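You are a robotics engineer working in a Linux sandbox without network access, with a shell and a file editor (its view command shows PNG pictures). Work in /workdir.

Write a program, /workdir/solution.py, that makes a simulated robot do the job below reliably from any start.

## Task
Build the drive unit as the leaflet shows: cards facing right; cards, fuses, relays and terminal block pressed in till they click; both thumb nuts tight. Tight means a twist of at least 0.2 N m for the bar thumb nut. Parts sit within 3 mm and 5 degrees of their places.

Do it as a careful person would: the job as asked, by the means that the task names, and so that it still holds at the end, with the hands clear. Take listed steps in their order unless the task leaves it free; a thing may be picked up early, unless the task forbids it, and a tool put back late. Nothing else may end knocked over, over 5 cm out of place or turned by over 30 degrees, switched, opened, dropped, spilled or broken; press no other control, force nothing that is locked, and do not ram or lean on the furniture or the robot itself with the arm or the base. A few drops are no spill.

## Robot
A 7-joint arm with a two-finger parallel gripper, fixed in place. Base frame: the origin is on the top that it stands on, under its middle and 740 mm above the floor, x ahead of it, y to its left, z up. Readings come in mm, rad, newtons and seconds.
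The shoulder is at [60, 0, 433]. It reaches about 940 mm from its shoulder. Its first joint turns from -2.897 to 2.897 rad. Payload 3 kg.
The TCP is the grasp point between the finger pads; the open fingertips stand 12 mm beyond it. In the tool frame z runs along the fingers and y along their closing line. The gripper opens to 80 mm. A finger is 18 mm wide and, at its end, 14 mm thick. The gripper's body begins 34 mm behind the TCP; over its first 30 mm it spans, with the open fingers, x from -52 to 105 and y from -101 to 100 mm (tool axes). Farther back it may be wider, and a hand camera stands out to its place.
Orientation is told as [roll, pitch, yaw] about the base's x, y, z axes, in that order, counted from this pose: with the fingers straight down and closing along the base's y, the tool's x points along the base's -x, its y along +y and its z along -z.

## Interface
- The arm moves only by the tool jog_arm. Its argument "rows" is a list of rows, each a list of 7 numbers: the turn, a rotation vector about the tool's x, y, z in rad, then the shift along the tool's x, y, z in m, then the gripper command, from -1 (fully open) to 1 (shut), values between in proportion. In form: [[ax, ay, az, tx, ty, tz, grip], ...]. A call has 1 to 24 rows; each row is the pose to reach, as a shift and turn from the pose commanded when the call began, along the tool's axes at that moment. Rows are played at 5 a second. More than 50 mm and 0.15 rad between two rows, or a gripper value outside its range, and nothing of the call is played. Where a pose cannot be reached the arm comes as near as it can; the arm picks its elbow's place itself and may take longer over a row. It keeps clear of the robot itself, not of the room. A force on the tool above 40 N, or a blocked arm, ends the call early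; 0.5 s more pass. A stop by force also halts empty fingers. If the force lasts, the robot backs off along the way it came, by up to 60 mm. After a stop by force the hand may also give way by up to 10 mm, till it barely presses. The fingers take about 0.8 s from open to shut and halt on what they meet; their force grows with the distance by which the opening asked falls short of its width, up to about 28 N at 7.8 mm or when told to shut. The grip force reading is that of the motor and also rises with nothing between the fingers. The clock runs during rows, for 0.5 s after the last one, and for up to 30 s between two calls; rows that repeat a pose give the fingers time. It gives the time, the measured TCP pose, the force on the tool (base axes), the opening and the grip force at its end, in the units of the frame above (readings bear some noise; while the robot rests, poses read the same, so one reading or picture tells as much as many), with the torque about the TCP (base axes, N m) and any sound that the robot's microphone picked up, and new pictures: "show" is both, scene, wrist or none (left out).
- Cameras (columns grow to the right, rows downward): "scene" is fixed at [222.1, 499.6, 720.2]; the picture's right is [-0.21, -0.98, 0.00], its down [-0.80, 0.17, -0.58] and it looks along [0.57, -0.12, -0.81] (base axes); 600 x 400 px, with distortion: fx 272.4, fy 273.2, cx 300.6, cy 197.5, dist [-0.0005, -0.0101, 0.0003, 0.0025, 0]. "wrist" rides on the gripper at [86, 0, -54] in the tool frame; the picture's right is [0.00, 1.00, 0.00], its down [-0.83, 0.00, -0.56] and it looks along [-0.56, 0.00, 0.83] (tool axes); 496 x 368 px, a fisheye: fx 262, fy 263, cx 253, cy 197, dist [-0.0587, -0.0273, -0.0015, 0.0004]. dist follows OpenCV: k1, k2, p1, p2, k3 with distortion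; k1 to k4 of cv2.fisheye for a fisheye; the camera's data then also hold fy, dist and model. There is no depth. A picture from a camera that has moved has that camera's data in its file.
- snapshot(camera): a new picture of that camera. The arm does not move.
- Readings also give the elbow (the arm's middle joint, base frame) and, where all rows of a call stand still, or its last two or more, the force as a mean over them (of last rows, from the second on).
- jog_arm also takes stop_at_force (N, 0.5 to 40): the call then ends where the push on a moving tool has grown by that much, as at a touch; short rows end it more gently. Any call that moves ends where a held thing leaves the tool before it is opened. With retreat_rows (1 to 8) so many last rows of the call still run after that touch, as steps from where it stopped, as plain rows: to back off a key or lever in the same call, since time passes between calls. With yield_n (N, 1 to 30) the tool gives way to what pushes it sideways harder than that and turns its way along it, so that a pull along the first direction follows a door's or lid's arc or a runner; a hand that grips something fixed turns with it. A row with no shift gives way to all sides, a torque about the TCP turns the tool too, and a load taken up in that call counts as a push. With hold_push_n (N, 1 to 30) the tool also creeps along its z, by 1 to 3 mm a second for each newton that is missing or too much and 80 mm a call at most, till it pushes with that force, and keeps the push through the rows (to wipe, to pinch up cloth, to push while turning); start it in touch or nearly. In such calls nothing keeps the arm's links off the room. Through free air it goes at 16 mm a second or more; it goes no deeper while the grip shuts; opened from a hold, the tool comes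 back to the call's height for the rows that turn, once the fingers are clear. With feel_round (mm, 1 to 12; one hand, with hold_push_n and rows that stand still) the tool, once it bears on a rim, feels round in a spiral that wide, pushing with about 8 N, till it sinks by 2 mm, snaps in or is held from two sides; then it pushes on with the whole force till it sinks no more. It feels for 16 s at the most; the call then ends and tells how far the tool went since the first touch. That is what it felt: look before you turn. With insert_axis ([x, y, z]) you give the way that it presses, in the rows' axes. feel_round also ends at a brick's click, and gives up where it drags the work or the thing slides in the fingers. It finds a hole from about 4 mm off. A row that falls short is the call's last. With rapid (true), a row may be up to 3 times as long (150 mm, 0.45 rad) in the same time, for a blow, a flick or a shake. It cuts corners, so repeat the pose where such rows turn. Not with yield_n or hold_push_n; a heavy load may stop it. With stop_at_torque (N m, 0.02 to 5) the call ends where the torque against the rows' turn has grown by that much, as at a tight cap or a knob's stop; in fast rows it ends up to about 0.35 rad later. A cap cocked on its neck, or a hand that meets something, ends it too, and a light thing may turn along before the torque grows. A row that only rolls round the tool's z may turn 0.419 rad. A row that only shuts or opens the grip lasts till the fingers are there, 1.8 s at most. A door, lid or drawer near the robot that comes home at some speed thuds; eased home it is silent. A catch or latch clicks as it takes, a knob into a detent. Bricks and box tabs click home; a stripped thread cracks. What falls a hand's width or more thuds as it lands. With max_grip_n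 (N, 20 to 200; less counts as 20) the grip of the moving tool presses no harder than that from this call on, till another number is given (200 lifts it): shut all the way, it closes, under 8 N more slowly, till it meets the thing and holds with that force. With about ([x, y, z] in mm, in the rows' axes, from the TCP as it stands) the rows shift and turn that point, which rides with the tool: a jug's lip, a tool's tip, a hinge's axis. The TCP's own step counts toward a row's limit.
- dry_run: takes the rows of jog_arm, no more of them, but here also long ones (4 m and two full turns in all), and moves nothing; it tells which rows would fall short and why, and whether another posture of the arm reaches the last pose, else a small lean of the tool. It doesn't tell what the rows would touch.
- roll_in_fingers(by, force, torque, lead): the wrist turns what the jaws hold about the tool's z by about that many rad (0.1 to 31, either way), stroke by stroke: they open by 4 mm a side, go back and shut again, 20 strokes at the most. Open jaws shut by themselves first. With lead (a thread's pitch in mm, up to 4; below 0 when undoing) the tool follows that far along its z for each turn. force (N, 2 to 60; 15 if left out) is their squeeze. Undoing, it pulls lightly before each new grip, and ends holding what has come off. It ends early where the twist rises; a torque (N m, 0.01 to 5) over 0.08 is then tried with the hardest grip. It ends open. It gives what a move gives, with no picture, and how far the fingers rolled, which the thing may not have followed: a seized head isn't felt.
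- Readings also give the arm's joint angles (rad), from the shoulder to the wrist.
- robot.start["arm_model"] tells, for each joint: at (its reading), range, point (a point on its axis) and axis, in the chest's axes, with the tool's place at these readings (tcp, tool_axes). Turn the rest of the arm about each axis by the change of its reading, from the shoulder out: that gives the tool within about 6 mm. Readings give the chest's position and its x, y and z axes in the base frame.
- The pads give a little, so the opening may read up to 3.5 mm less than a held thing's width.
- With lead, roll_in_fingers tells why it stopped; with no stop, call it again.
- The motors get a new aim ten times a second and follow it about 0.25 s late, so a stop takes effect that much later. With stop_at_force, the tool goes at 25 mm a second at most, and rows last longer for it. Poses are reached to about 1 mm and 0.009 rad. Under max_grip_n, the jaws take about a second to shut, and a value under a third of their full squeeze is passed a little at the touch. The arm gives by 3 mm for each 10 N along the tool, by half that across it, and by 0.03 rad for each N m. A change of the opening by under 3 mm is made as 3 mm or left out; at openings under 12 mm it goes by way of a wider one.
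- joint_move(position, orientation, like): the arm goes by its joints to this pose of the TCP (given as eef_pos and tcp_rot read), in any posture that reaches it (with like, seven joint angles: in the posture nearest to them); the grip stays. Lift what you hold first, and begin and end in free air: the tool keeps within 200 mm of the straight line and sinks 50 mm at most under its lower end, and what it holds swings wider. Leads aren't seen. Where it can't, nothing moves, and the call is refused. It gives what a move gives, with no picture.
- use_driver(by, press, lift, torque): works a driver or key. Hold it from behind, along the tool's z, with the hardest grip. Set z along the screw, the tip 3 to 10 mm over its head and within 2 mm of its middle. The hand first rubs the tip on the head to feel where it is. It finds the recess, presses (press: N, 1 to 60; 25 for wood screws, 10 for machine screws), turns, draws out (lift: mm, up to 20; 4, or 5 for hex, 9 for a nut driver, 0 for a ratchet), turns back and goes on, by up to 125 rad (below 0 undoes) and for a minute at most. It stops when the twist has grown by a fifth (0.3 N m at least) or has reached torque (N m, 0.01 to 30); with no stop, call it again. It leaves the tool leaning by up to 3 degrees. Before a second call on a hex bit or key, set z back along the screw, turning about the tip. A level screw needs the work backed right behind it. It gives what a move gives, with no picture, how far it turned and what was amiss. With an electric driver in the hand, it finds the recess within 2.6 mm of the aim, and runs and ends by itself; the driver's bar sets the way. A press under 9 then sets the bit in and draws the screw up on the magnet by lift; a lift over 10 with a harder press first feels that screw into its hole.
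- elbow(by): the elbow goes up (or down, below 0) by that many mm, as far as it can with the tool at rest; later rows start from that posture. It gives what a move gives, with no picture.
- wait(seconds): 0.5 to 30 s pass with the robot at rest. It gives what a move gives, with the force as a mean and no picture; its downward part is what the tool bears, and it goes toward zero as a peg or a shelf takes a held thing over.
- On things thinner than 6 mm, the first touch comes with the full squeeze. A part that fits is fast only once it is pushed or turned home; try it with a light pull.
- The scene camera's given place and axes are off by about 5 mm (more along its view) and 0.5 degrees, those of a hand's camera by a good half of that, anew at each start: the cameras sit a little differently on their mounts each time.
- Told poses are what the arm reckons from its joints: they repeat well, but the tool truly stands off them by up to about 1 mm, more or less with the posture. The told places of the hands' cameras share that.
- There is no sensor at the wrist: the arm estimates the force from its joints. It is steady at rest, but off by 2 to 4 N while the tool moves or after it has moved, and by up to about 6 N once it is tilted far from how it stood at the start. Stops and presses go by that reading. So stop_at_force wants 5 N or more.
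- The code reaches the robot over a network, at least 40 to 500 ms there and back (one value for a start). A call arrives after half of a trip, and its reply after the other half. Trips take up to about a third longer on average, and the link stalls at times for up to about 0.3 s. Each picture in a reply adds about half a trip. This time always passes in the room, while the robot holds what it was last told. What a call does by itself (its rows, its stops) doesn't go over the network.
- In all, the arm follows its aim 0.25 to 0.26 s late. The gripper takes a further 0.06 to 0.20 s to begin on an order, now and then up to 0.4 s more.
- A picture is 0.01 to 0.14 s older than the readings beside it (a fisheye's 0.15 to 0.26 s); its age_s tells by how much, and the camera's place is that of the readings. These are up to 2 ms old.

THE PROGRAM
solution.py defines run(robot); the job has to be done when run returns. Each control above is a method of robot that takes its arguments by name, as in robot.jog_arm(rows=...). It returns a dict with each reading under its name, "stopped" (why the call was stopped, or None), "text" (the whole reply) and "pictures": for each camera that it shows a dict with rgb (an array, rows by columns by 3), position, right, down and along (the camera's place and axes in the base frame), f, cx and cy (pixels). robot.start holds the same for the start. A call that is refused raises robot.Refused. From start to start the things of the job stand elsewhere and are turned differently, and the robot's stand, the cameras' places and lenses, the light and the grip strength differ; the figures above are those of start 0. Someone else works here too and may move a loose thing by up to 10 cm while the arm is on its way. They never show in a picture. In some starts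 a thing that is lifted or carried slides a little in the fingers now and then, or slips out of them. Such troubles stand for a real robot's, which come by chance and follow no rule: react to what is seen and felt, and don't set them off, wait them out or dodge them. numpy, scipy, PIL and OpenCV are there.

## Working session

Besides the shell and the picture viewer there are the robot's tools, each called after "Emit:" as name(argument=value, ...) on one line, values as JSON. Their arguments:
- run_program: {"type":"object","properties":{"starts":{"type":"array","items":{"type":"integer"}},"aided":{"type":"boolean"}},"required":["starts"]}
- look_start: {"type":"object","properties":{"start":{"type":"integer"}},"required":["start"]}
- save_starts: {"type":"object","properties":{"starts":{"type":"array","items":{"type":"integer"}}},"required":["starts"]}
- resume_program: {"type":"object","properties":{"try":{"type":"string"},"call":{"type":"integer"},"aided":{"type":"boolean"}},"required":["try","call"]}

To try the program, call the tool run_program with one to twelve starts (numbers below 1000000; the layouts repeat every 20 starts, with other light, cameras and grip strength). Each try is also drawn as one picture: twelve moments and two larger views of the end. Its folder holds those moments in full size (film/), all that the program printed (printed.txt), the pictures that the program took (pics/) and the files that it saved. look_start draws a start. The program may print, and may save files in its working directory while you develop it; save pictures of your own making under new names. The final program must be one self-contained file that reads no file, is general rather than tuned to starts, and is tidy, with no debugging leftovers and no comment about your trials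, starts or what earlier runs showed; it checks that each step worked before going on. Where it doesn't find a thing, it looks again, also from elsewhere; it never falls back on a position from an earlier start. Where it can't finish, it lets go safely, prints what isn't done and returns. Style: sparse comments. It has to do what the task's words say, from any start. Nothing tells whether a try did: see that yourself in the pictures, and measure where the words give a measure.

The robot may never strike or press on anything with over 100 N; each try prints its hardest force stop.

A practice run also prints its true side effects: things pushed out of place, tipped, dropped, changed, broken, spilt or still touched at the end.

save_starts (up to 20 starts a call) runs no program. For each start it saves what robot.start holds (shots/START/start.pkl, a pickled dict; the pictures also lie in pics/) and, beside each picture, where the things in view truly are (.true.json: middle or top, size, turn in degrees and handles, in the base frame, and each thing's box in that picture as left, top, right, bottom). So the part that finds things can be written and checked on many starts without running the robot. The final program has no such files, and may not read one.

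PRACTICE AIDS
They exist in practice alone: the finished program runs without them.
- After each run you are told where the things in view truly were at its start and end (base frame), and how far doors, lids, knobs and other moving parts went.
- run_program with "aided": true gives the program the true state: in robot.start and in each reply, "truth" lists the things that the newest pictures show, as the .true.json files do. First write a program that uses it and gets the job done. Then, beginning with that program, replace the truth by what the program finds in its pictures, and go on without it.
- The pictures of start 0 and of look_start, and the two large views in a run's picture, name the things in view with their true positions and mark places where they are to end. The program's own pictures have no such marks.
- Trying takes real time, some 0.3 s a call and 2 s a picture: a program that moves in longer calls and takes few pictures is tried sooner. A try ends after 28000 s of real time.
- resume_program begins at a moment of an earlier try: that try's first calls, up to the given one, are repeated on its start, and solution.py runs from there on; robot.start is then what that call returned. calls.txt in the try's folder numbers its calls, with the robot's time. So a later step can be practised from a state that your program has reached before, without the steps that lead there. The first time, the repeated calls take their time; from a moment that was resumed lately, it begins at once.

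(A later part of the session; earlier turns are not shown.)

```bash
cd /workdir/dev; pgrep -af q44; wc -l core.py model.py eyes.py arm.py plan.py job.py; tail -30 q44.log; ls /workdir; ls /workdir/runs 2>/dev/null | tail
```

```text
  320 core.py
  164 model.py
  236 eyes.py
  165 arm.py
  123 plan.py
  523 job.py
 1531 total
fuse 0 stance 0 2R2121 21s
relay 2 stance 1 222322 445s
relay 2 stance 3 333333 494s
relay 2 stance 5 XRRXXR 250s
terminal block 4 stance 1 XXXXXX 286s
terminal block 4 stance 3 322222 146s
terminal block 4 stance 5 RRRRRR 1s
capacitor 5 stance 1 221222 168s
capacitor 5 stance 5 XRRXXX 185s
fan 6 stance 1 333323 200s
fan 6 stance 3 22122R 76s
fan 6 stance 5 XXXXXX 1s
thumb nut 14 stance 1 R22222 44s
thumb nut 14 stance 5 RRRRRR 2s
clamp bar 13 stance 0 RRRRRR 7s
clamp bar 13 stance 1 RRRRRR 1s
axis card 9 stance 3 ------ 0s
axis card 9 stance 4 ------ 0s
axis card 12 stance 3 -XR--- 42s
axis card 12 stance 4 X-RR-- 37s
dev
pics
runs
shots
solution.py
start0
024_start106
024_start109
024_start110
025_start104
026_start60
026_start62
026_start65
026_start67
026_start72
026_start74
```

```bash
cd /workdir/dev; cat core.py model.py
```

```text
import contextlib
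import functools
import itertools
from dataclasses import dataclass

import cv2
import numpy as np
from scipy import ndimage, sparse
from scipy.linalg import block_diag
from scipy.sparse.linalg import splu
from scipy.spatial.transform import Rotation


# ---------------------------------------------------------------- geometry (mm, rad)

def frame(p=(0, 0, 0), turn=(0, 0, 0)):
    T = np.eye(4)
    T[:3, :3] = Rotation.from_rotvec(turn).as_matrix()
    T[:3, 3] = p
    return T


def at(x=0, y=0, z=0, yaw=0):
    return frame((x, y, z), (0, 0, yaw))


def moved(twist):
    return frame(twist[:3], twist[3:])


def twist_of(T):
    return np.r_[T[:3, 3], Rotation.from_matrix(T[:3, :3]).as_rotvec()]


def apply(T, P):
    return np.asarray(P) @ T[:3, :3].T + T[:3, 3]


def adjoint(T):
    """Carries a twist in the frame T over to the frame that T is given in."""
    R = T[:3, :3]
    return np.block([[R, np.cross(np.eye(3), T[:3, 3]) @ R], [0 * R, R]])


def raised(T, dz):
    return at(z=dz) @ T


def nearness(A, B):
    """3 for poses that are turned alike, -1 for those half a turn apart."""
    return np.trace(A[:3, :3].T @ B[:3, :3])


def levelled(T):
    return at(*T[:2, 3], 0, np.arctan2(T[1, 0], T[0, 0]))


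inv = np.linalg.inv
DOWN = frame(turn=(0, np.pi, 0))


class Solid:
    """A box, or a cylinder along `axis`, with holes through it."""

    def __init__(self, x, y, z, paint=None, holes=(), axis=None):
        self.lo, self.hi = np.array([x, y, z], np.float32).T
        self.axis, self.holes, self.paint = axis, holes, paint
        ticks = [np.linspace(a, b, 2 + int((b - a) / 25)) for a, b in zip(self.lo, self.hi)]
        self.hull = np.stack(np.meshgrid(*ticks), -1).reshape(-1, 3)

    def contains(self, points):
        unit = (2 * points - self.lo - self.hi) / (self.hi - self.lo)
        inside = abs(unit).max(1) < 1
        return inside if self.axis is None else inside & (np.linalg.norm(np.delete(unit, self.axis, 1), axis=1) < 1)

    def crossing(self, eye, ray):
        """Distances at which rays enter and leave, and the faces there."""
        spans = []
        for k in range(3) if self.axis is None else [self.axis]:
            a, b = (self.lo[k] - eye[k]) / ray[k], (self.hi[k] - eye[k]) / ray[k]
            spans.append((np.minimum(a, b), np.maximum(a, b)))
        if self.axis is not None:
            i, j = (k for k in range(3) if k != self.axis)
            off, radius = eye - (self.lo + self.hi) / 2, (self.hi[i] - self.lo[i]) / 2
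            a, b = ray[i] ** 2 + ray[j] ** 2, off[i] * ray[i] + off[j] * ray[j]
            root = b * b - a * (off[i] ** 2 + off[j] ** 2 - radius ** 2)
            root = np.sign(root) * np.sqrt(abs(root))
            spans.append(((-b - root) / a, (root - b) / a))
        enter = functools.reduce(np.maximum, (s[0] for s in spans))
        leave = functools.reduce(np.minimum, (s[1] for s in spans))
        face_in = sum((s[0] == enter) * np.int16(k) for k, s in enumerate(spans) if k)
        face_out = sum((s[1] == leave) * np.int16(k) for k, s in enumerate(spans) if k)
        return enter, leave, face_in, face_out

    def hit(self, eye, ray):
        enter, leave, face, _ = self.crossing(eye, ray)
        for hole in self.holes:
            start, end, _, wall = hole.crossing(eye, ray)
            inside = (start <= enter + .01) & (enter < end)
            enter, face = np.where(inside, end + .01, enter), np.where(inside, wall + 3, face)
        return np.where((enter < leave) & (enter > 0), enter, np.inf), face


def span(middle, size):
    return middle - size / 2, middle + size / 2


def block(x, y, sx, sy, z, paint=None, holes=()):
    return Solid(span(x, sx), span(y, sy), z, paint, holes)


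def disc(x, y, diameter, z, paint=None, holes=()):
    return Solid(span(x, diameter), span(y, diameter), z, paint, holes, axis=2)


def pocket(x, y, sx, sy, wall, z, paint):
    return block(x, y, sx + 2 * wall, sy + 2 * wall, z, paint, [block(x, y, sx, sy, z)])


# ---------------------------------------------------------------- cameras

class Lens:
    def __init__(self, picture):
        self.f = np.array([picture['f'], picture.get('fy', picture['f'])])
        self.c = np.array([picture['cx'], picture['cy']])
        self.k = np.r_[picture.get('dist', ()), np.zeros(5)]
        self.fisheye = picture.get('model') == 'fisheye'
        self.shape = picture['rgb'].shape[:2]

    def bend(self, angle):
        s, k = angle * angle, self.k
        return 1 + s * (k[0] + s * (k[1] + s * (k[2] + s * k[3])))

    def project(self, P):
        xy, z, k = P[..., :2], P[..., 2:], self.k
        r = np.linalg.norm(xy, axis=-1, keepdims=True) + 1e-9
        if self.fisheye:
            angle = np.arctan2(r, z)
            flat = xy / r * angle * self.bend(np.minimum(angle, 1.3))
        else:
            xy = xy / np.maximum(z, r / 2.5)
            s = (xy * xy).sum(-1, keepdims=True)
            flat = xy * (1 + s * (k[0] + s * (k[1] + s * k[4])) + 2 * xy @ k[[3, 2], None]) + s * k[[3, 2]]
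        return flat * self.f + self.c

    def rays(self, uv):
        flat = (uv - self.c) / self.f
        r = np.linalg.norm(flat, axis=-1, keepdims=True) + 1e-9
        angle = r
        for _ in range(12):
            angle = r / self.bend(np.minimum(angle, 1.3))
        return np.concatenate([flat / r * np.sin(angle), np.cos(angle)], -1)

    @functools.lru_cache(None)
    def grid(self, scale):
        """Four rays for each pixel of the picture shrunk by `scale`, on a turned grid."""
        v, u = np.mgrid[:self.shape[0] // scale * 2, :self.shape[1] // scale * 2]
        uv = np.stack([u + v % 2 / 2 - .25, v - u % 2 / 2 + .25], -1)
        rays = self.rays((uv + .5) * scale / 2 - .5)
        return np.ascontiguousarray(np.moveaxis(rays, -1, 0), np.float32)


def render(lens, bodies, scale, window):
    """Range and face number along each ray; bodies are (solids, pose in the camera's frame)."""
    rays = lens.grid(scale)[:, window[1] * 2:window[3] * 2, window[0] * 2:window[2] * 2]
    depth = np.full(rays.shape[1:], 1e4, np.float32)
    label = np.zeros(rays.shape[1:], np.int32)
    number = 0
    for solids, pose in bodies:
        eye, back = inv(pose)[:3, 3].astype(np.float32), pose[:3, :3].T.astype(np.float32)
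        for solid in solids:
            number += 1
            uv = (lens.project(apply(pose, solid.hull)) / scale - window[:2]) * 2
            u0, v0 = np.maximum(uv.min(0) - 6, 0).astype(int)
            u1, v1 = np.minimum(uv.max(0) + 8, depth.shape[::-1]).astype(int)
            if u1 <= u0 or v1 <= v0:
                continue
            part = np.s_[v0:v1, u0:u1]
            with np.errstate(all='ignore'):
                far, face = solid.hit(eye, np.tensordot(back, rays[:, v0:v1, u0:u1], 1))
            nearer = far < depth[part]
            np.copyto(depth[part], far, where=nearer)
            np.copyto(label[part], face + 8 * number, where=nearer)
    return depth, label, rays


class Match:
    """A window of a picture, explained by the faces of bodies.

    Each face takes whatever smooth colour fits best, so only the outlines count.
    """

    def __init__(self, lens, rgb, bodies, scale, window):
        self.lens, self.scale = lens, scale
        height, width = (n // scale for n in lens.shape)
        left, top = np.clip(window[:2] // scale, 0, (width - 4, height - 4)).astype(int)
        right, bottom = np.clip(window[2:] // scale, (left + 4, top + 4), (width, height)).astype(int)
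        image = cv2.GaussianBlur(rgb.astype(np.float32), (0, 0), .55 * scale)
        image = cv2.resize(image[:height * scale, :width * scale], (width, height), interpolation=cv2.INTER_AREA)
        self.image = image[top:bottom, left:right]
        self.depth, self.label, self.rays = render(lens, bodies, scale, np.array([left, top, right, bottom]))
        paints = [None] + [solid.paint for solids, _ in bodies for solid in solids]
        masked = np.array([paint == 'mask' for paint in paints])[self.label // 8] | (self.rays[2] < np.cos(1.02))
        self.masked = cv2.dilate(np.uint8(masked), np.ones((9, 9), np.uint8)) > 0

    def edges(self):
        """Rows of column, row, direction, the faces on both sides, the solid in front, and the point on it."""
        depth, label, found = self.depth, self.label, []
        for axis in (0, 1):
            v, u = np.nonzero(np.diff(label, axis=1 - axis))
            first, second = (v, u), (v + axis, u + 1 - axis)
            gap = depth[first] - depth[second]
            front = np.where(abs(gap) < 1.5 * self.scale, label[first] > label[second], gap < 0)
            v, u = np.where(front, first, second)
            found.append(np.c_[(first[1] + second[1]) / 4 - .25, (first[0] + second[0]) / 4 - .25,
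                               np.full(len(v), axis), label[first], label[second], label[v, u] // 8 - 1,
                               (self.rays[:, v, u] * depth[v, u]).T][~self.masked[v, u]])
        return np.vstack(found)

    def basis(self, face, u, v):
        """Keys and weights of a face's colour: a constant plus a coarse bilinear field."""
        u, v = np.maximum(u, 0) / 14, np.maximum(v, 0) / 14
        keys, weights = [face * 4096 + 4095], [np.ones(len(face))]
        for i, j in ((0, 0), (0, 1), (1, 0), (1, 1)):
            keys.append(face * 4096 + (u.astype(int) + i) * 64 + v.astype(int) + j)
            weights.append(abs(1 - i - u % 1) * abs(1 - j - v % 1))
        return np.array(keys), np.array(weights)

    def design(self, v, u):
        """The keys of the face colours that show in these pixels, and their shares in each pixel."""
        taps = np.arange(-4, 6)
        bell = np.exp(-(taps - .5) ** 2 / 8)
        bell = np.outer(bell, bell).ravel() / bell.sum() ** 2
        label = np.pad(self.label, 5, 'edge')
        seen = label.ravel()[((2 * v + 5) * label.shape[1] + 2 * u + 5)[:, None] + (taps[:, None] * label.shape[1] + taps).ravel()]
        cover = sparse.csr_matrix((np.tile(bell, len(v)), seen.ravel(), np.arange(len(v) + 1) * len(bell)))
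        cover = (cover @ sparse.identity(cover.shape[1], format='csr')).tocoo()
        keys, weights = self.basis(cover.col.astype(int), u[cover.row], v[cover.row])
        keys, column = np.unique(keys, return_inverse=True)
        return keys, sparse.csr_matrix(((weights * cover.data).ravel(), (np.tile(cover.row, 5), column.ravel())))

    @staticmethod
    def painter(keys, A, trust):
        """The least-squares map from pixel values to face colours."""
        At = A.T.multiply(trust).tocsr()
        ridge = sparse.diags(np.where(keys % 4096 == 4095, .01, .3))
        solver = splu((At @ A + ridge).tocsc(), 'MMD_AT_PLUS_A', 0, options={'SymmetricMode': True})
        return lambda values: solver.solve(At @ values)

    def misfit(self, v, u):
        """What stays unexplained in these pixels, on a scale that lifts the shadows."""
        keys, A = self.design(v, u)
        colours = np.sqrt(self.image[v, u].astype(float) + 10)
        colours -= colours.mean(0)
        return ((colours - A @ self.painter(keys, A, np.ones(len(v)))(colours)) ** 2).mean(1)

    def equations(self, motion):
        """Normal equations of a step that betters the match.

        motion(points, solid numbers) tells how points move with each unknown.
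        """
        edges = self.edges()
        flow = motion(edges[:, 6:], edges[:, 5].astype(int))
        live = flow.any((1, 2))
        edges, flow = edges[live], flow[live]
        if len(edges) < 12:
            return np.zeros((flow.shape[2],) * 2), np.zeros(flow.shape[2])
        points, along = edges[:, 6:], edges[:, 2].astype(int)
        slope = np.stack([self.lens.project(points + e * .01) - self.lens.project(points) for e in np.eye(3)], 2)
        flow = np.einsum('ni,nik->nk', slope[np.arange(len(edges)), along] / .01 / self.scale, flow)

        shape = self.image.shape[:2]
        eu, ev = np.rint(edges[:, :2]).astype(int).T
        near = np.zeros(shape, np.uint8)
        near[ev, eu] = 1
        near = cv2.dilate(near, cv2.getStructuringElement(cv2.MORPH_ELLIPSE, (7, 7))) & ~self.masked[::2, ::2]
        v, u = np.nonzero(near)
        keys, A = self.design(v, u)
        colours = self.image[v, u].astype(float)
        colours -= colours.mean(0)
        trust = np.ones(len(v))
        for _ in range(2):
            painter = self.painter(keys, A, trust)
            paint = painter(colours)
            misfit = colours - A @ paint
            local = np.zeros(shape, np.float32)
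            local[v, u] = (misfit ** 2).mean(1)
            local = cv2.blur(local, (5, 5))[v, u] / cv2.blur(np.float32(near), (5, 5))[v, u]
            usual = np.median(local) + 4
            used, trust = trust, 2 * usual / (usual + local)

        def colour_of(side):
            wanted, weights = self.basis(side.astype(int), edges[:, 0], edges[:, 1])
            found = np.minimum(np.searchsorted(keys, wanted), len(keys) - 1)
            return np.einsum('kn,knc->nc', weights * (keys[found] == wanted), paint[found])

        contrast = np.clip(colour_of(edges[:, 3]) - colour_of(edges[:, 4]), -255, 255)
        row = np.full(shape, -1)
        row[v, u] = np.arange(len(v))
        du, dv = (a.ravel() for a in np.mgrid[-2:3, -2:3])
        pu, pv = eu[:, None] + du, ev[:, None] + dv
        rows = np.pad(row, 3, constant_values=-1)[pv + 3, pu + 3]
        weight = np.exp(-((pu - edges[:, :1]) ** 2 + (pv - edges[:, 1:2]) ** 2) / 2) / (4 * np.pi) * (rows >= 0)
        spread = sparse.csc_matrix((weight.ravel(), np.maximum(rows, 0).ravel(), np.arange(len(edges) + 1) * 25),
                                   (len(v), len(edges)))
        H, g = 0, 0
        for channel in range(3):
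            J = spread @ (flow * contrast[:, channel, None])
            J -= A @ painter(J)
            H = H + J.T @ (J * used[:, None])
            g = g + J.T @ (misfit[:, channel] * used)
        return H / usual / 60, g / usual / 60


def rigid(pose, points):
    """How points (camera frame) of a body move with the twist of the body in its own frame."""
    R = pose[:3, :3]
    arm = points - pose[:3, 3]
    return np.concatenate([np.broadcast_to(R, (len(points), 3, 3)),
                           np.stack([np.cross(R[:, k], arm) for k in range(3)], 2)], 2)


# ---------------------------------------------------------------- the kit

FLOOR = 8.0
DECK = 18.6
SLOTS = [-105 + 27 * k for k in range(6)]
STUDS = [(-133, 18), (58, 18)]
HOLDERS = [(-315, 58), (-263, 58), (-315, -57), (-211, 58), (-263, -57), (-211, -57)]
SIDES = (-1, 1)


def board_solids():
    solids = [block(0, -12, 699, 299, (0, FLOOR), 'board')]
    solids += [block(x, -124, 8.8, 28.8, (FLOOR, 16), 'grey') for x in (-60, 60)]
    for x in (200, 265):
        solids += [block(x, -107, 43.6, 8, (FLOOR, 15.8), 'grey')]
        solids += [block(x + 16 * i, -107 + 6.35 * j, 4.9, 3.5, (FLOOR, 20.6), 'grey') for i in SIDES for j in SIDES]
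    return solids + [block(x + 3.35 * i, y, 4.1, 52, (FLOOR, 21.7), 'grey') for x, y in HOLDERS for i in SIDES]


def chassis_solids():
    solids = [block(0, 0, 295.7, 155.5, (11.6, 15.6), 'steel'), block(0, 0, 287.8, 149.8, (15.6, DECK), 'deck')]
    solids += [block(-37.5, 18 + 39 * j, 159, 3.3, (DECK, 63.8), 'steel') for j in SIDES]
    ends = [-115.7] + [x + 1.25 * i for x in SLOTS for i in SIDES] + [40.7]
    solids += [Solid(ends[k:k + 2], span(18 + 32.7 * j, 5.7), (DECK, 61.6), 'beige')
               for k in range(0, 14, 2) for j in SIDES]
    solids += [block(x + 2.9 * i, 18, 3.1, 52, (DECK, 25.8), 'black') for x in SLOTS for i in SIDES]
    for x, y in STUDS:
        solids += [disc(x, y, 12.1, (DECK, 92), 'steel'), disc(x, y, 5.4, (92, 110.5), 'steel')]
    solids += [pocket(x, -56, 23, 29.4, 2.7, (DECK, 25.4), 'black') for x in (12, 56)]
    solids += [pocket(110, -56, 38, 15.9, 2.7, (DECK, 27.6), 'green'),
               pocket(130, 30, 17.7, 52.7, 2.5, (DECK, 34.6), 'steel'),
               disc(92, 40, 39.3, (DECK, 32.2), 'beige', [disc(92, 40, 31.2, (DECK, 32.2))])]
    for x in (-105, -45):
        solids += [block(x, -56, 40.2, 8, (DECK, 23.4), 'black')]
        solids += [block(x + 21.35 * i, -56, 2.5, 8, (DECK, 28.6), 'black') for i in SIDES]
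        solids += [block(x + 15 * i, -56 + 6.95 * j, 5.9, 2.9, (DECK, 28.9), 'brass') for i in SIDES for j in SIDES]
    return solids


def card_solids(face, handle, middle):
    chips = [Solid((1, 2.8), span(25 * j, 5.8), (19, 36), 'black') for j in SIDES]
    return [block(0, 0, 2, 70, (0, 58), face), block(0, 0, 2.2, 44, (.2, 6), 'brass'), *middle, *chips,
            block(0, 0, 11.6, 39.8, (58, 71.7), handle)]


@dataclass(eq=False)
class Kind:
    """A sort of part, standing on its origin.

    It is held at height `grip`, the fingertips `bite` beyond that, across one of `jaws` (yaw in degrees, width).
    `entry` is how far it travels from meeting its socket to being home; a catch on the way yields below `catch` N.
    """
    name: str
    solids: list
    grip: float
    bite: float
    jaws: list
    entry: float
    catch: float = 0
    rest: str = 'floor'
    rolls: tuple = (0,)
    round_about: int = None


ALL_ROUND = range(0, 180, 30)
FUSE = Kind('fuse', [Solid((-9.7, 9.7), (-4.9, 4.9), (.1, 9.9), 'beige', axis=0)]
            + [Solid(span(14.3 * i, 9.2), (-4.9, 4.9), (.1, 9.9), 'steel', axis=0) for i in SIDES],
            5, 3, [(0, 10), (90, 38)], 5, 15, 'cradle', (0, -8, 8, -14, 14), 0)
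RELAY = Kind('relay', [block(0, 0, 21.7, 27.8, (0, 5.3), 'black'), block(0, 0, 21.3, 27.2, (5.3, 36), 'orange')],
             26, 8, [(90, 22), (0, 28)], 7, 20)
TERMINAL = Kind('terminal block', [block(0, 0, 35.7, 13.7, (0, 24), 'green')]
                + [disc(x, 0, 4.8, (24, 24.2), 'steel') for x in (-12, -4, 4, 12)],
                19, 7, [(0, 14), (90, 36)], 9, 12)
CAPACITOR = Kind('capacitor', [disc(0, 0, 29.7, (0, 46.8), 'blue'), disc(0, 0, 23.2, (46.8, 48.3), 'steel')],
                 37, 8, [(yaw, 30) for yaw in ALL_ROUND], 14, round_about=2)
FAN = Kind('fan', [block(0, 0, 14.7, 49.7, (0, 49.6), 'black', [Solid((-7.4, 7.4), (-23.2, 23.2), (1.6, 48), axis=0)]),
                   Solid((-7, 7), (-9.8, 9.8), (15, 34.6), 'black', axis=0),
                   Solid((-.5, .5), (-23.2, 23.2), (1.6, 48), 'mask', axis=0)],
           39, 8, [(0, 50), (90, 15)], 16)
HEAT_SINK = [Solid((1, 4.4), (-18.8, 18.8), (17.5, 45.7), 'steel'),
             *[Solid((4.4, 12.1), span(5.16 * k - 18.05, 1.5), (17.5, 45.7), 'steel') for k in range(8)]]
PROCESSOR = Kind('processor card', card_solids('blue', 'red', [Solid((1, 4), (-13.8, 13.8), (18, 45.6), 'black')]),
                 69.5, 6.5, [(0, 40)], 43.5, 20, 'holder')
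AXIS = Kind('axis card', card_solids('card', 'black', HEAT_SINK), 69.5, 6.5, [(0, 40)], 43.5, 20, 'holder')
BAR = Kind('clamp bar', [block(0, 0, 212.7, 21.7, (0, 7.7), 'yellow', [disc(95.5 * i, 0, 7.3, (0, 7.7)) for i in SIDES])],
           4, 2.5, [(0, 22)], 19, 0, 'blocks', (0, -2, 2))
NUT = Kind('thumb nut', [disc(0, 0, 15.6, (0, 5.7), 'brass'), disc(0, 0, 25.6, (5.7, 15.8), 'brass', [disc(0, 0, 6.4, (5.7, 15.8))])],
           11, 7, [(yaw, 26) for yaw in ALL_ROUND], 11, round_about=2)

# The leaflet's order: what, where the kit board holds it, and where it goes on the chassis.
LEAFLET = [(FUSE, at(200, -107, 16), at(-105, -56, 23.6)),
           (FUSE, at(265, -107, 16), at(-45, -56, 23.6)),
           (RELAY, at(195, -47, FLOOR), at(12, -56, DECK)),
           (RELAY, at(255, -47, FLOOR), at(56, -56, DECK)),
           (TERMINAL, at(215, 18, FLOOR), at(110, -56, DECK)),
           (CAPACITOR, at(205, 88, FLOOR), at(92, 40, DECK)),
           (FAN, at(280, 88, FLOOR), at(130, 30, DECK)),
           *[(AXIS if k else PROCESSOR, frame((*HOLDERS[k], FLOOR), (0, .04, 0)), at(SLOTS[k], 18, DECK))
             for k in range(6)],
           (BAR, at(0, -124, 16), at(-37.5, 18, 92)),
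           (NUT, at(315, -47, FLOOR), at(*STUDS[0], 100)),
           (NUT, at(315, 18, FLOOR), at(*STUDS[1], 100))]


# The leaflet leans back on its stand somewhere behind the board.
BEHIND_BOARD = [Solid((-260, 260), (156 + z / 2, 420), (0, z + 10), 'mask') for z in range(0, 270, 10)]


# How far (mm, rad) a resting part may be from where it is thought to be.
ON_BOARD = (4, 4, .1, .002, .002, .12)
IN_HOLDER = (2, 4, .1, .02, .02, .04)
LEANING = (4, 4, 2, .1, .1, .12)


class Thing:
    """Solids that move as one; `local` is their pose on whatever carries them."""

    def __init__(self, name, solids, carrier, local):
        self.name, self.solids, self.carrier, self.local = name, solids, carrier, local
        self.hull = np.vstack([solid.hull for solid in solids])

    @property
    def pose(self):
        return self.carrier.pose @ self.local if self.carrier else self.local

    @pose.setter
    def pose(self, pose):
        self.local = inv(self.carrier.pose) @ pose if self.carrier else pose

    def hand_to(self, carrier):
        self.carrier, self.local = carrier, inv(carrier.pose) @ self.pose

    def lineage(self):
        return [self] + (self.carrier.lineage() if isinstance(self.carrier, Thing) else [])

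    def distance(self, pose):
        """How far any of its points is from where it would be at that pose."""
        return np.linalg.norm(apply(self.pose, self.hull) - apply(pose, self.hull), axis=1).max()


class Part(Thing):
    def __init__(self, kind, board, home, seat):
        super().__init__(kind.name, kind.solids, board, home)
        self.kind, self.home, self.seat = kind, home, seat
        self.lost = self.stuck = self.leaning = False
        self.blocked = 0
        self.middle = (self.hull.min(0) + self.hull.max(0)) / 2

    @property
    def centre(self):
        return apply(self.pose, self.middle)

    @property
    def spread(self):
        return LEANING if self.leaning else IN_HOLDER if self.kind.rest == 'holder' else ON_BOARD

    def twins(self, spins):
        """Poses that look the same as the present one; a round part is spun by these angles (degrees)."""
        axis = self.kind.round_about
        turns = [(0, 0, 0)] if axis is None else np.outer(np.radians(spins), np.eye(3)[axis])
        flips = (0,) if self.kind.rest == 'holder' else (0, np.pi)
        return [self.pose @ frame(self.middle, turn) @ frame(-self.middle) @ at(yaw=flip) for flip in flips for turn in turns]
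```

```bash
cd /workdir/dev; cat eyes.py arm.py
```

```text
# ---------------------------------------------------------------- seeing

def hand_mask(opening):
    half = opening / 2
    return ([Solid((-11, 11), sorted((j * (half - 1), j * (half + 19))), (-12, 14), 'mask') for j in SIDES]
            + [Solid((-13, 13), sorted((j * (half + 1), j * (half + 29))), (-40, -4), 'mask') for j in SIDES]
            + [Solid((-30, 24), (-104, 104), (-60, -33), 'mask')])


class View:
    """A picture, the true pose of its camera, and the hand as it stands in it."""

    def __init__(self, picture, lens, mount=np.eye(4), hand=None):
        self.rgb, self.lens, self.hand = picture['rgb'], lens, hand
        self.camera = frame(picture['position'])
        self.camera[:3, :3] = Rotation.from_matrix(np.c_[picture['right'], picture['down'], picture['along']]).as_matrix()
        self.camera = self.camera @ mount

    def bodies(self, things):
        return [(thing.solids, inv(self.camera) @ thing.pose) for thing in things + [self.hand] if thing]

    def match(self, things, scale, window):
        return Match(self.lens, self.rgb, self.bodies(things), scale, window)

    def window(self, things, border):
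        points = np.vstack([apply(inv(self.camera) @ thing.pose, thing.hull) for thing in things])
        uv = self.lens.project(points)
        return np.r_[uv.min(0) - border, uv.max(0) + border]


class Doubt:
    """A thing is expected at its present pose, within `spread` (mm, rad) along `axes`; level ones by default."""

    def __init__(self, thing, spread, axes=None):
        self.thing, self.expected = thing, thing.local
        A = adjoint(inv(frame(thing.pose[:3, 3]) if axes is None else axes) @ thing.pose)
        self.information = A.T @ np.diag(np.array(spread, float) ** -2) @ A
        if isinstance(thing, Part) and thing.kind.round_about is not None:
            self.information[3 + thing.kind.round_about, 3 + thing.kind.round_about] += 1e7

    @property
    def shift(self):
        return twist_of(inv(self.expected) @ self.thing.local)


def fit(views, things, doubts, scales):
    """Moves the doubted things, coarse to fine, till they match the pictures; returns the information gained."""
    free = [doubt.thing for doubt in doubts]
    prior = block_diag(*(doubt.information for doubt in doubts))
    movers = [next((t for t in thing.lineage() if t in free), None) for thing in things + [views[0].hand] for _ in thing.solids]
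    movers = np.array([[mover is thing for mover in movers] for thing in free])

    def equations(view, scale):
        def motion(points, numbers):
            return np.concatenate([rigid(inv(view.camera) @ thing.pose, points) * moves[numbers, None, None]
                                   for thing, moves in zip(free, movers)], 2)

        return view.match(things, scale, view.window(free, 10 * scale)).equations(motion)

    for scale in scales:
        for _ in range(7):
            H, g = map(sum, zip(*(equations(view, scale) for view in views)))
            step = np.linalg.solve(H + prior, g - prior @ np.concatenate([doubt.shift for doubt in doubts]))
            before = [thing.pose for thing in free]
            for thing, pose, twist in zip(free, before, step.reshape(-1, 6)):
                thing.pose = pose @ moved(twist)
            if max(thing.distance(pose) for thing, pose in zip(free, before)) < .12 * scale ** 1.5:
                break
    return H


def support(view, others, thing, poses=None):
    """For each pose: the share of what the other things leave unexplained that the thing explains."""
    trials = [Thing(thing.name, thing.solids, None, pose) for pose in poses or [thing.pose]]
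    window = view.window(trials, 12)
    scale = 1 if np.prod(window[2:] - window[:2]) < 70 ** 2 else 2
    matches = [view.match(others + extra, scale, window) for extra in [[]] + [[trial] for trial in trials]]
    shown = np.uint8(sum(match.depth < matches[0].depth for match in matches) > 0)[::2, ::2]
    region = cv2.dilate(shown, np.ones((7, 7), np.uint8)) & (sum(match.masked for match in matches) == 0)[::2, ::2]
    if region.sum() < 100:
        return np.zeros(len(trials))
    without, *left = (np.sqrt(match.misfit(*np.nonzero(region)) + .005).mean() for match in matches)
    return 1 - np.array(left) / without


# Colours in good light, in a picture whose kit board is on the whole USUAL_BOARD.
USUAL_BOARD = (85, 100, 106)
PAINTS = {'board': (96, 113, 121), 'wood': (154, 122, 83), 'steel': (135, 142, 140), 'grey': (62, 70, 75),
          'black': (13, 14, 15), 'beige': (200, 194, 170), 'brass': (155, 120, 24), 'yellow': (255, 200, 12),
          'orange': (175, 84, 14), 'deck': (18, 47, 27), 'green': (24, 105, 47), 'card': (26, 85, 42),
          'blue': (14, 32, 78), 'red': (175, 30, 23), 'mask': (0, 0, 0)}
PAINT_NUMBER = {name: k for k, name in enumerate(PAINTS)}
TONES = (88, 96, 18)


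def tone(rgb):
    """Numbers colours by their tint and brightness."""
    red, green, blue = np.moveaxis(np.log(np.maximum(rgb, 0) + 12), -1, 0)
    steps = 25 * (red - green) + 40, 25 * (blue - green) + 65, (red + green + blue) / .6 - 12
    return np.ravel_multi_index(np.array(steps, int), TONES, 'clip')


@functools.lru_cache(None)
def palette(cast, exposure):
    """How often each paint shows as each tone, in shade and glare, with colour cast and exposure that uncertain."""
    random = np.random.default_rng(0)
    normal, lit = random.normal(size=(40000, 8)), random.random((40000, 1))
    table = []
    for name, rgb in PAINTS.items():
        shade, gloss = (.35, -8) if name in ('board', 'wood') else (1.6, -5.8)
        light = np.exp(exposure * normal[:, :1]) * lit ** shade * ((np.array(rgb) / 255) ** 2.2 + np.exp(gloss + 2 * normal[:, 1:2]))
        seen = 255 * np.minimum(light, 1) ** (1 / 2.2) * (1 + cast * normal[:, 2:5]) + 1.5 * normal[:, 5:]
        counts = np.bincount(tone(seen), minlength=np.prod(TONES)).reshape(TONES)
        table.append(ndimage.gaussian_filter(counts / len(seen), (.7, .7, 1)).ravel())
    return np.float32(table)


def surface(things, paints=PAINTS, count=240):
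    """Points, normals and paints spread over what shows of things, in the first one's frame."""
    random = np.random.default_rng(0)
    placed = [(solid, inv(things[0].pose) @ thing.pose) for thing in things for solid in thing.solids]
    rows = []
    for solid, pose in placed:
        size = solid.hi - solid.lo
        faces = size.prod() / size
        axis = random.choice(3, 200, p=faces / faces.sum())
        normal = np.eye(3)[axis] * random.choice(SIDES, (200, 1))
        unit = np.where(normal != 0, normal, random.uniform(-1, 1, (200, 3)))
        if solid.axis is not None:
            across = np.arange(3) != solid.axis
            unit[:, across] *= (abs(unit[:, across]).max(1) / np.linalg.norm(unit[:, across], axis=1))[:, None]
            normal = np.where((axis == solid.axis)[:, None], normal, unit * across)
        rows.append(np.c_[apply(pose, solid.lo + size * (unit + 1) / 2), normal @ pose[:3, :3].T,
                          np.full((200, 2), (PAINT_NUMBER[solid.paint], faces.sum()))])
    rows = np.vstack(rows)
    for (solid, pose), reach in itertools.product(placed, (.5, 5)):
        rows = rows[~solid.contains(apply(inv(pose), rows[:, :3] + reach * rows[:, 3:6]))]
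    paint = rows[:, 6].astype(int)
    share = rows[:, 7] / np.bincount(paint, rows[:, 7])[paint] ** .7 * np.isin(paint, [PAINT_NUMBER[p] for p in paints])
    chosen = random.choice(len(rows), count, p=share / share.sum())
    return rows[chosen, :3], rows[chosen, 3:6], paint[chosen]


def painted(lens, bodies):
    """Range, paint and ray for each pixel of a picture of half the size; beyond the bodies is wood."""
    depth, label, rays = render(lens, bodies, 4, np.array([0, 0, lens.shape[1] // 4, lens.shape[0] // 4]))
    paints = [PAINT_NUMBER['wood']] + [PAINT_NUMBER[solid.paint] for solids, _ in bodies for solid in solids]
    return depth, np.array(paints)[label // 8], rays


class Evidence:
    """For each paint and pixel: how much better that paint explains it than the known things do."""

    def __init__(self, view, known):
        self.view = view
        depth, expected, rays = painted(view.lens, view.bodies(known))
        self.depth = np.where((expected == PAINT_NUMBER['mask']) | (rays[2] < np.cos(1.02)), 0, depth)

        image = cv2.resize(view.rgb, depth.shape[::-1], interpolation=cv2.INTER_AREA).astype(np.float32)
        board = (expected == PAINT_NUMBER['board']) & (self.depth > 0)
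        measured = board.sum() > 1000
        if measured:
            match = palette(.025, .3)[:, tone(image * USUAL_BOARD / np.median(image[board], 0))]
        else:
            match = palette(.07, .8)[:, tone(image)]
        rival = np.where(cv2.erode(np.uint8(board), np.ones((3, 3))), 3e-5, 2e-4)
        rival = np.maximum(rival, match[PAINT_NUMBER['steel']] * (expected == PAINT_NUMBER['wood']) * measured)
        for number in np.unique(expected):
            rival = np.maximum(rival, match[number] * cv2.dilate(np.uint8(expected == number), np.ones((3, 3))))
        self.gain = np.float32(np.clip(np.log((match + 2e-5) / rival), -2, 2))

    def likeness(self, thing):
        """How well the thing's colours show where it is thought to be (up to 2)."""
        gains = self.covered(thing)
        return gains.sum() / max(len(gains), 20)

    def covered(self, thing):
        """The gains of the pixels that the thing would fill."""
        depth, paint, _ = painted(self.view.lens, self.view.bodies([thing])[:1])
        shown = (depth < np.minimum(self.depth + 4, 5e3)) & (paint != PAINT_NUMBER['mask'])
        return self.gain[(paint[shown], *np.nonzero(shown))]

    def weigh(self, poses, points, normals, paints):
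        """For each pose: the gain summed over its visible surface, and the amount of that surface."""
        poses = (inv(self.view.camera) @ poses).astype(np.float32)
        turn = poses[:, :3, :3].transpose(0, 2, 1)
        seen = points.astype(np.float32) @ turn + poses[:, None, :3, 3]
        far = np.linalg.norm(seen, axis=2)
        u, v = np.moveaxis(self.view.lens.project(seen) / 2 + .25, 2, 0).astype(int)
        inside = (u >= 0) & (v >= 0) & (u < self.depth.shape[1]) & (v < self.depth.shape[0])
        u, v = u * inside, v * inside
        facing = np.maximum(-(seen * (normals.astype(np.float32) @ turn)).sum(2) / far, 0)
        facing *= inside & (far < self.depth[v, u] + 4)
        return (facing * self.gain[paints, v, u]).sum(1), facing.sum(1)


def search(evidence, cloud, poses, jitter, settle=lambda poses: poses):
    """The pose that the evidence favours, bred from many rough ones, and how well it fits (up to 2)."""
    random = np.random.default_rng(len(poses))
    for generation in range(12):
        poses = settle(poses)
        sample = [a[:80] for a in cloud] if generation < 2 else cloud
        gain, shown = sum(np.array(e.weigh(poses, *sample)) for e in evidence)
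        order = np.argsort(-gain)
        best, quality = poses[order[0]], gain[order[0]] / max(shown[order[0]], 5)
        kept = poses[order[:max(30, 400 >> generation)]]
        poses = np.repeat(kept, 1600 // len(kept) if generation < 3 else 20, 0)
        twist = random.normal(size=(len(poses), 6)) * jitter * .8 ** generation * random.random((len(poses), 1))
        poses[:, :3, :3] = Rotation.from_rotvec(twist[:, 3:]).as_matrix() @ poses[:, :3, :3]
        poses[:, :3, 3] += twist[:, :3]
        poses = np.concatenate([kept, poses])
    return best, quality


def scatter(middle, radius, count, stances=(np.eye(4),)):
    """Poses strewn round a point, turned any way about the vertical."""
    random = np.random.default_rng(count)
    poses = np.tile(np.eye(4), (count, 1, 1))
    yaw = Rotation.from_rotvec(np.outer(random.uniform(-np.pi, np.pi, count), (0, 0, 1))).as_matrix()
    poses[:, :3, :3] = yaw @ np.array(stances)[random.integers(len(stances), size=count), :3, :3]
    poses[:, :3, 3] = middle + random.uniform(-radius, radius, (count, 3)) * (1, 1, 0)
    return poses


def sweep(evidence, relief, part, centre, radius, stances, passed=()):
    """The likeliest resting pose of a part near a point, but not at the points already passed over."""
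    def settle(poses):
        for point in passed:
            poses = poses[np.linalg.norm((poses @ np.r_[part.middle, 1])[:, :2] - point[:2], axis=1) > 25]
        return relief.settle(poses, part.hull)

    poses = scatter(centre, radius, 3000 + int(1.3 * radius ** 2), stances)
    poses[:, :3, 3] -= poses[:, :3, :3] @ part.middle
    return search(evidence, surface([part]), poses, (6, 6, 0, 0, 0, .4), settle)


# ---------------------------------------------------------------- the arm

class Trouble(Exception):
    """A step did not go as planned; looking and trying again may mend it."""


def unfolded(pose):
    """A tool pose as position, lean from straight down, and yaw within the last joint's range."""
    axis = np.cross((0, 0, -1), pose[:3, 2])
    lean = axis * np.arccos(np.clip(-pose[2, 2], -1, 1)) / (np.linalg.norm(axis) + 1e-12)
    level = frame(turn=-lean) @ pose @ DOWN
    middle = np.arctan2(pose[1, 3], pose[0, 3] - 60) + np.pi / 4
    return np.r_[pose[:3, 3], lean, middle + (np.arctan2(level[1, 0], level[0, 0]) - middle + np.pi) % (2 * np.pi) - np.pi]


def folded(values):
    return frame(values[:3], values[3:6]) @ at(yaw=values[6]) @ DOWN


def between(start, goal, step, turn):
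    a, b = unfolded(start), unfolded(goal)
    count = int(max(np.linalg.norm((b - a)[:3]) / step, np.linalg.norm((b - a)[3:6]) / turn + abs(b - a)[6] / turn))
    return [folded(values) for values in np.linspace(a, b, count + 2)]


class Arm:
    def __init__(self, robot):
        self.robot, self.reply = robot, robot.start
        self.opening = self.reply['grip_width']
        self.clicked = False
        model = self.reply['arm_model']
        chest = np.array(self.reply['chest position'])
        self.zero = np.array(model['at'])
        self.low, self.high = np.array(model['range']).T
        self.low[3:5], self.high[4] = (.7, -1.3), 1.3  # elbow not stretched, wrist not turned over
        self.axes = np.array(model['axis']) / np.linalg.norm(model['axis'], axis=1, keepdims=True)
        self.pivots = model['point'] + chest
        self.tool = frame(model['tcp'] + chest, Rotation.from_matrix(np.transpose(model['tool_axes'])).as_rotvec())

    @property
    def pose(self):
        return frame(self.reply['eef_pos'], Rotation.from_euler('xyz', self.reply['tcp_rot']).as_rotvec()) @ DOWN

    @property
    def push(self):
        return self.reply['ft_force'][2]

    @property
    def width(self):
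        return self.reply['grip_width']

    @property
    def wrist(self):
        return self.reply['joint angles'][6]

    @property
    def grip(self):
        return float(np.clip(1 - self.opening / 40, -1, 1))

    def ask(self, control, **arguments):
        try:
            return getattr(self.robot, control)(**arguments)
        except self.robot.Refused as refusal:
            raise Trouble(f'a move was refused ({refusal})') from None

    def call(self, control, **arguments):
        self.reply = self.ask(control, **arguments)
        self.clicked |= 'snap' in self.reply['text'] or 'click' in self.reply['text']
        stopped = self.reply['stopped'] or ''
        if 'left the tool' in stopped:
            raise Trouble('it slipped out of the fingers')
        if 'passed its limit' in stopped or 'blocked' in stopped:
            raise Trouble('the hand met something')
        return self.reply

    def forward(self, joints):
        """Tool poses and Jacobians (lengths in units of 300 mm) for rows of joint angles."""
        T, axes, pivots = np.tile(np.eye(4), (len(joints), 1, 1)), [], []
        for axis, pivot, angles in zip(self.axes, self.pivots, (joints - self.zero).T):
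            axes.append(T[:, :3, :3] @ axis)
            pivots.append(T[:, :3, :3] @ pivot + T[:, :3, 3])
            turn = np.tile(np.eye(4), (len(joints), 1, 1))
            turn[:, :3, :3] = Rotation.from_rotvec(np.outer(angles, axis)).as_matrix()
            turn[:, :3, 3] = pivot - turn[:, :3, :3] @ pivot
            T = T @ turn
        T = T @ self.tool
        return T, np.concatenate([np.cross(axes, T[:, :3, 3] - pivots) / 300, axes], 2).transpose(1, 2, 0)

    def postures(self, goals):
        """Elbow-up joint angles for the goals, and how far they stay from a limit (below 0: out of reach)."""
        goals = np.array(goals)
        joints = np.tile((0, .3, 0, 2, 0, .8, 0), (len(goals), 1))
        joints[:, 0] = np.arctan2(goals[:, 1, 3], goals[:, 0, 3] - 60)
        joints[:, 6] = joints[:, 0] - [unfolded(goal)[6] for goal in goals]
        unwound = np.pi - .2 - abs(joints[:, 6] + np.pi / 4)
        for k in range(30):
            T, J = self.forward(joints)
            miss = np.c_[(goals[:, :3, 3] - T[:, :3, 3]) / 300,
                         Rotation.from_matrix(goals[:, :3, :3] @ T[:, :3, :3].transpose(0, 2, 1)).as_rotvec()]
            ease = (joints * (0, 0, -.4, 0, -.1, 0, 0))[..., None] * (k < 24)
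            Jt = J.transpose(0, 2, 1)
            step = (ease + Jt @ np.linalg.solve(J @ Jt + 1e-3 * np.eye(6), miss[..., None] - J @ ease))[..., 0]
            joints = np.clip(joints + step / np.maximum(1, abs(step).max(1, keepdims=True) / .4), self.low, self.high)
        margin = np.c_[joints - self.low, self.high - joints, unwound].min(1)
        return joints, np.where(np.linalg.norm(miss, axis=1) < .003, margin, -1)

    def rows(self, poses):
        twists = [twist_of(inv(self.pose) @ pose) for pose in poses]
        return [[*twist[3:].tolist(), *(twist[:3] / 1000).tolist(), self.grip] for twist in twists]

    def can_follow(self, way):
        way = [way[k] for k in np.unique(np.linspace(0, len(way) - 1, 24).round().astype(int))]
        return 'every row is in reach' in self.ask('dry_run', rows=self.rows(way))['text']

    def follow(self, way, step=40, **options):
        """Goes through the poses; False if a touch ended the move first."""
        way = [pose for a, b in zip([self.pose] + way, way) for pose in between(a, b, step, .125)[1:]]
        for k in range(0, len(way), 24):
            reply = self.call('jog_arm', rows=self.rows(way[k:k + 24]), **options)
            if 'out of reach' in reply['text']:
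                raise Trouble('a pose was out of reach')
            if reply['stopped']:
                return False
        return True

    def gently(self, goal, force=11):
        if not self.follow([goal], 10, stop_at_force=force):
            raise Trouble('the hand touched something')

    def shift(self, vector):
        self.follow([frame(vector) @ self.pose])

    def toward(self, goal):
        """A share of the way to the goal: the joints stick, and a full correction overshoots."""
        return self.pose @ moved(.35 * twist_of(inv(self.pose) @ goal))

    def settle(self, goal, tolerance, points=np.zeros((1, 3))):
        """Corrects till these points of the tool frame are where the goal puts them."""
        for _ in range(5):
            miss = abs(apply(goal, points) - apply(self.pose, points)).max(0)
            if (miss < (tolerance, tolerance, .9)).all():
                break
            self.follow([goal if miss.max() > 1.8 else self.toward(goal)])

    def roll(self, angle):
        """Turns the hand about its own axis; returns the twist that it then feels."""
        steps = np.linspace(0, angle, int(abs(angle) / .3) + 2)[1:].tolist()
        return self.call('jog_arm', rows=[[0, 0, step, 0, 0, 0, self.grip] for step in steps])['ft_torque'][2]

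    def stay(self, **options):
        return self.call('jog_arm', rows=self.rows([self.pose]), **options)

    def jaws(self, opening):
        if opening != self.opening:
            self.opening = opening
            self.stay()

    def straighten(self):
        """Brings a strayed elbow back; for use in free air."""
        (joints,), (margin,) = self.postures([self.pose])
        if margin > 0 and abs(joints - self.reply['joint angles']).max() > .35:
            with contextlib.suppress(Trouble):
                self.call('joint_move', position=self.reply['eef_pos'], orientation=self.reply['tcp_rot'], like=joints.tolist())
```

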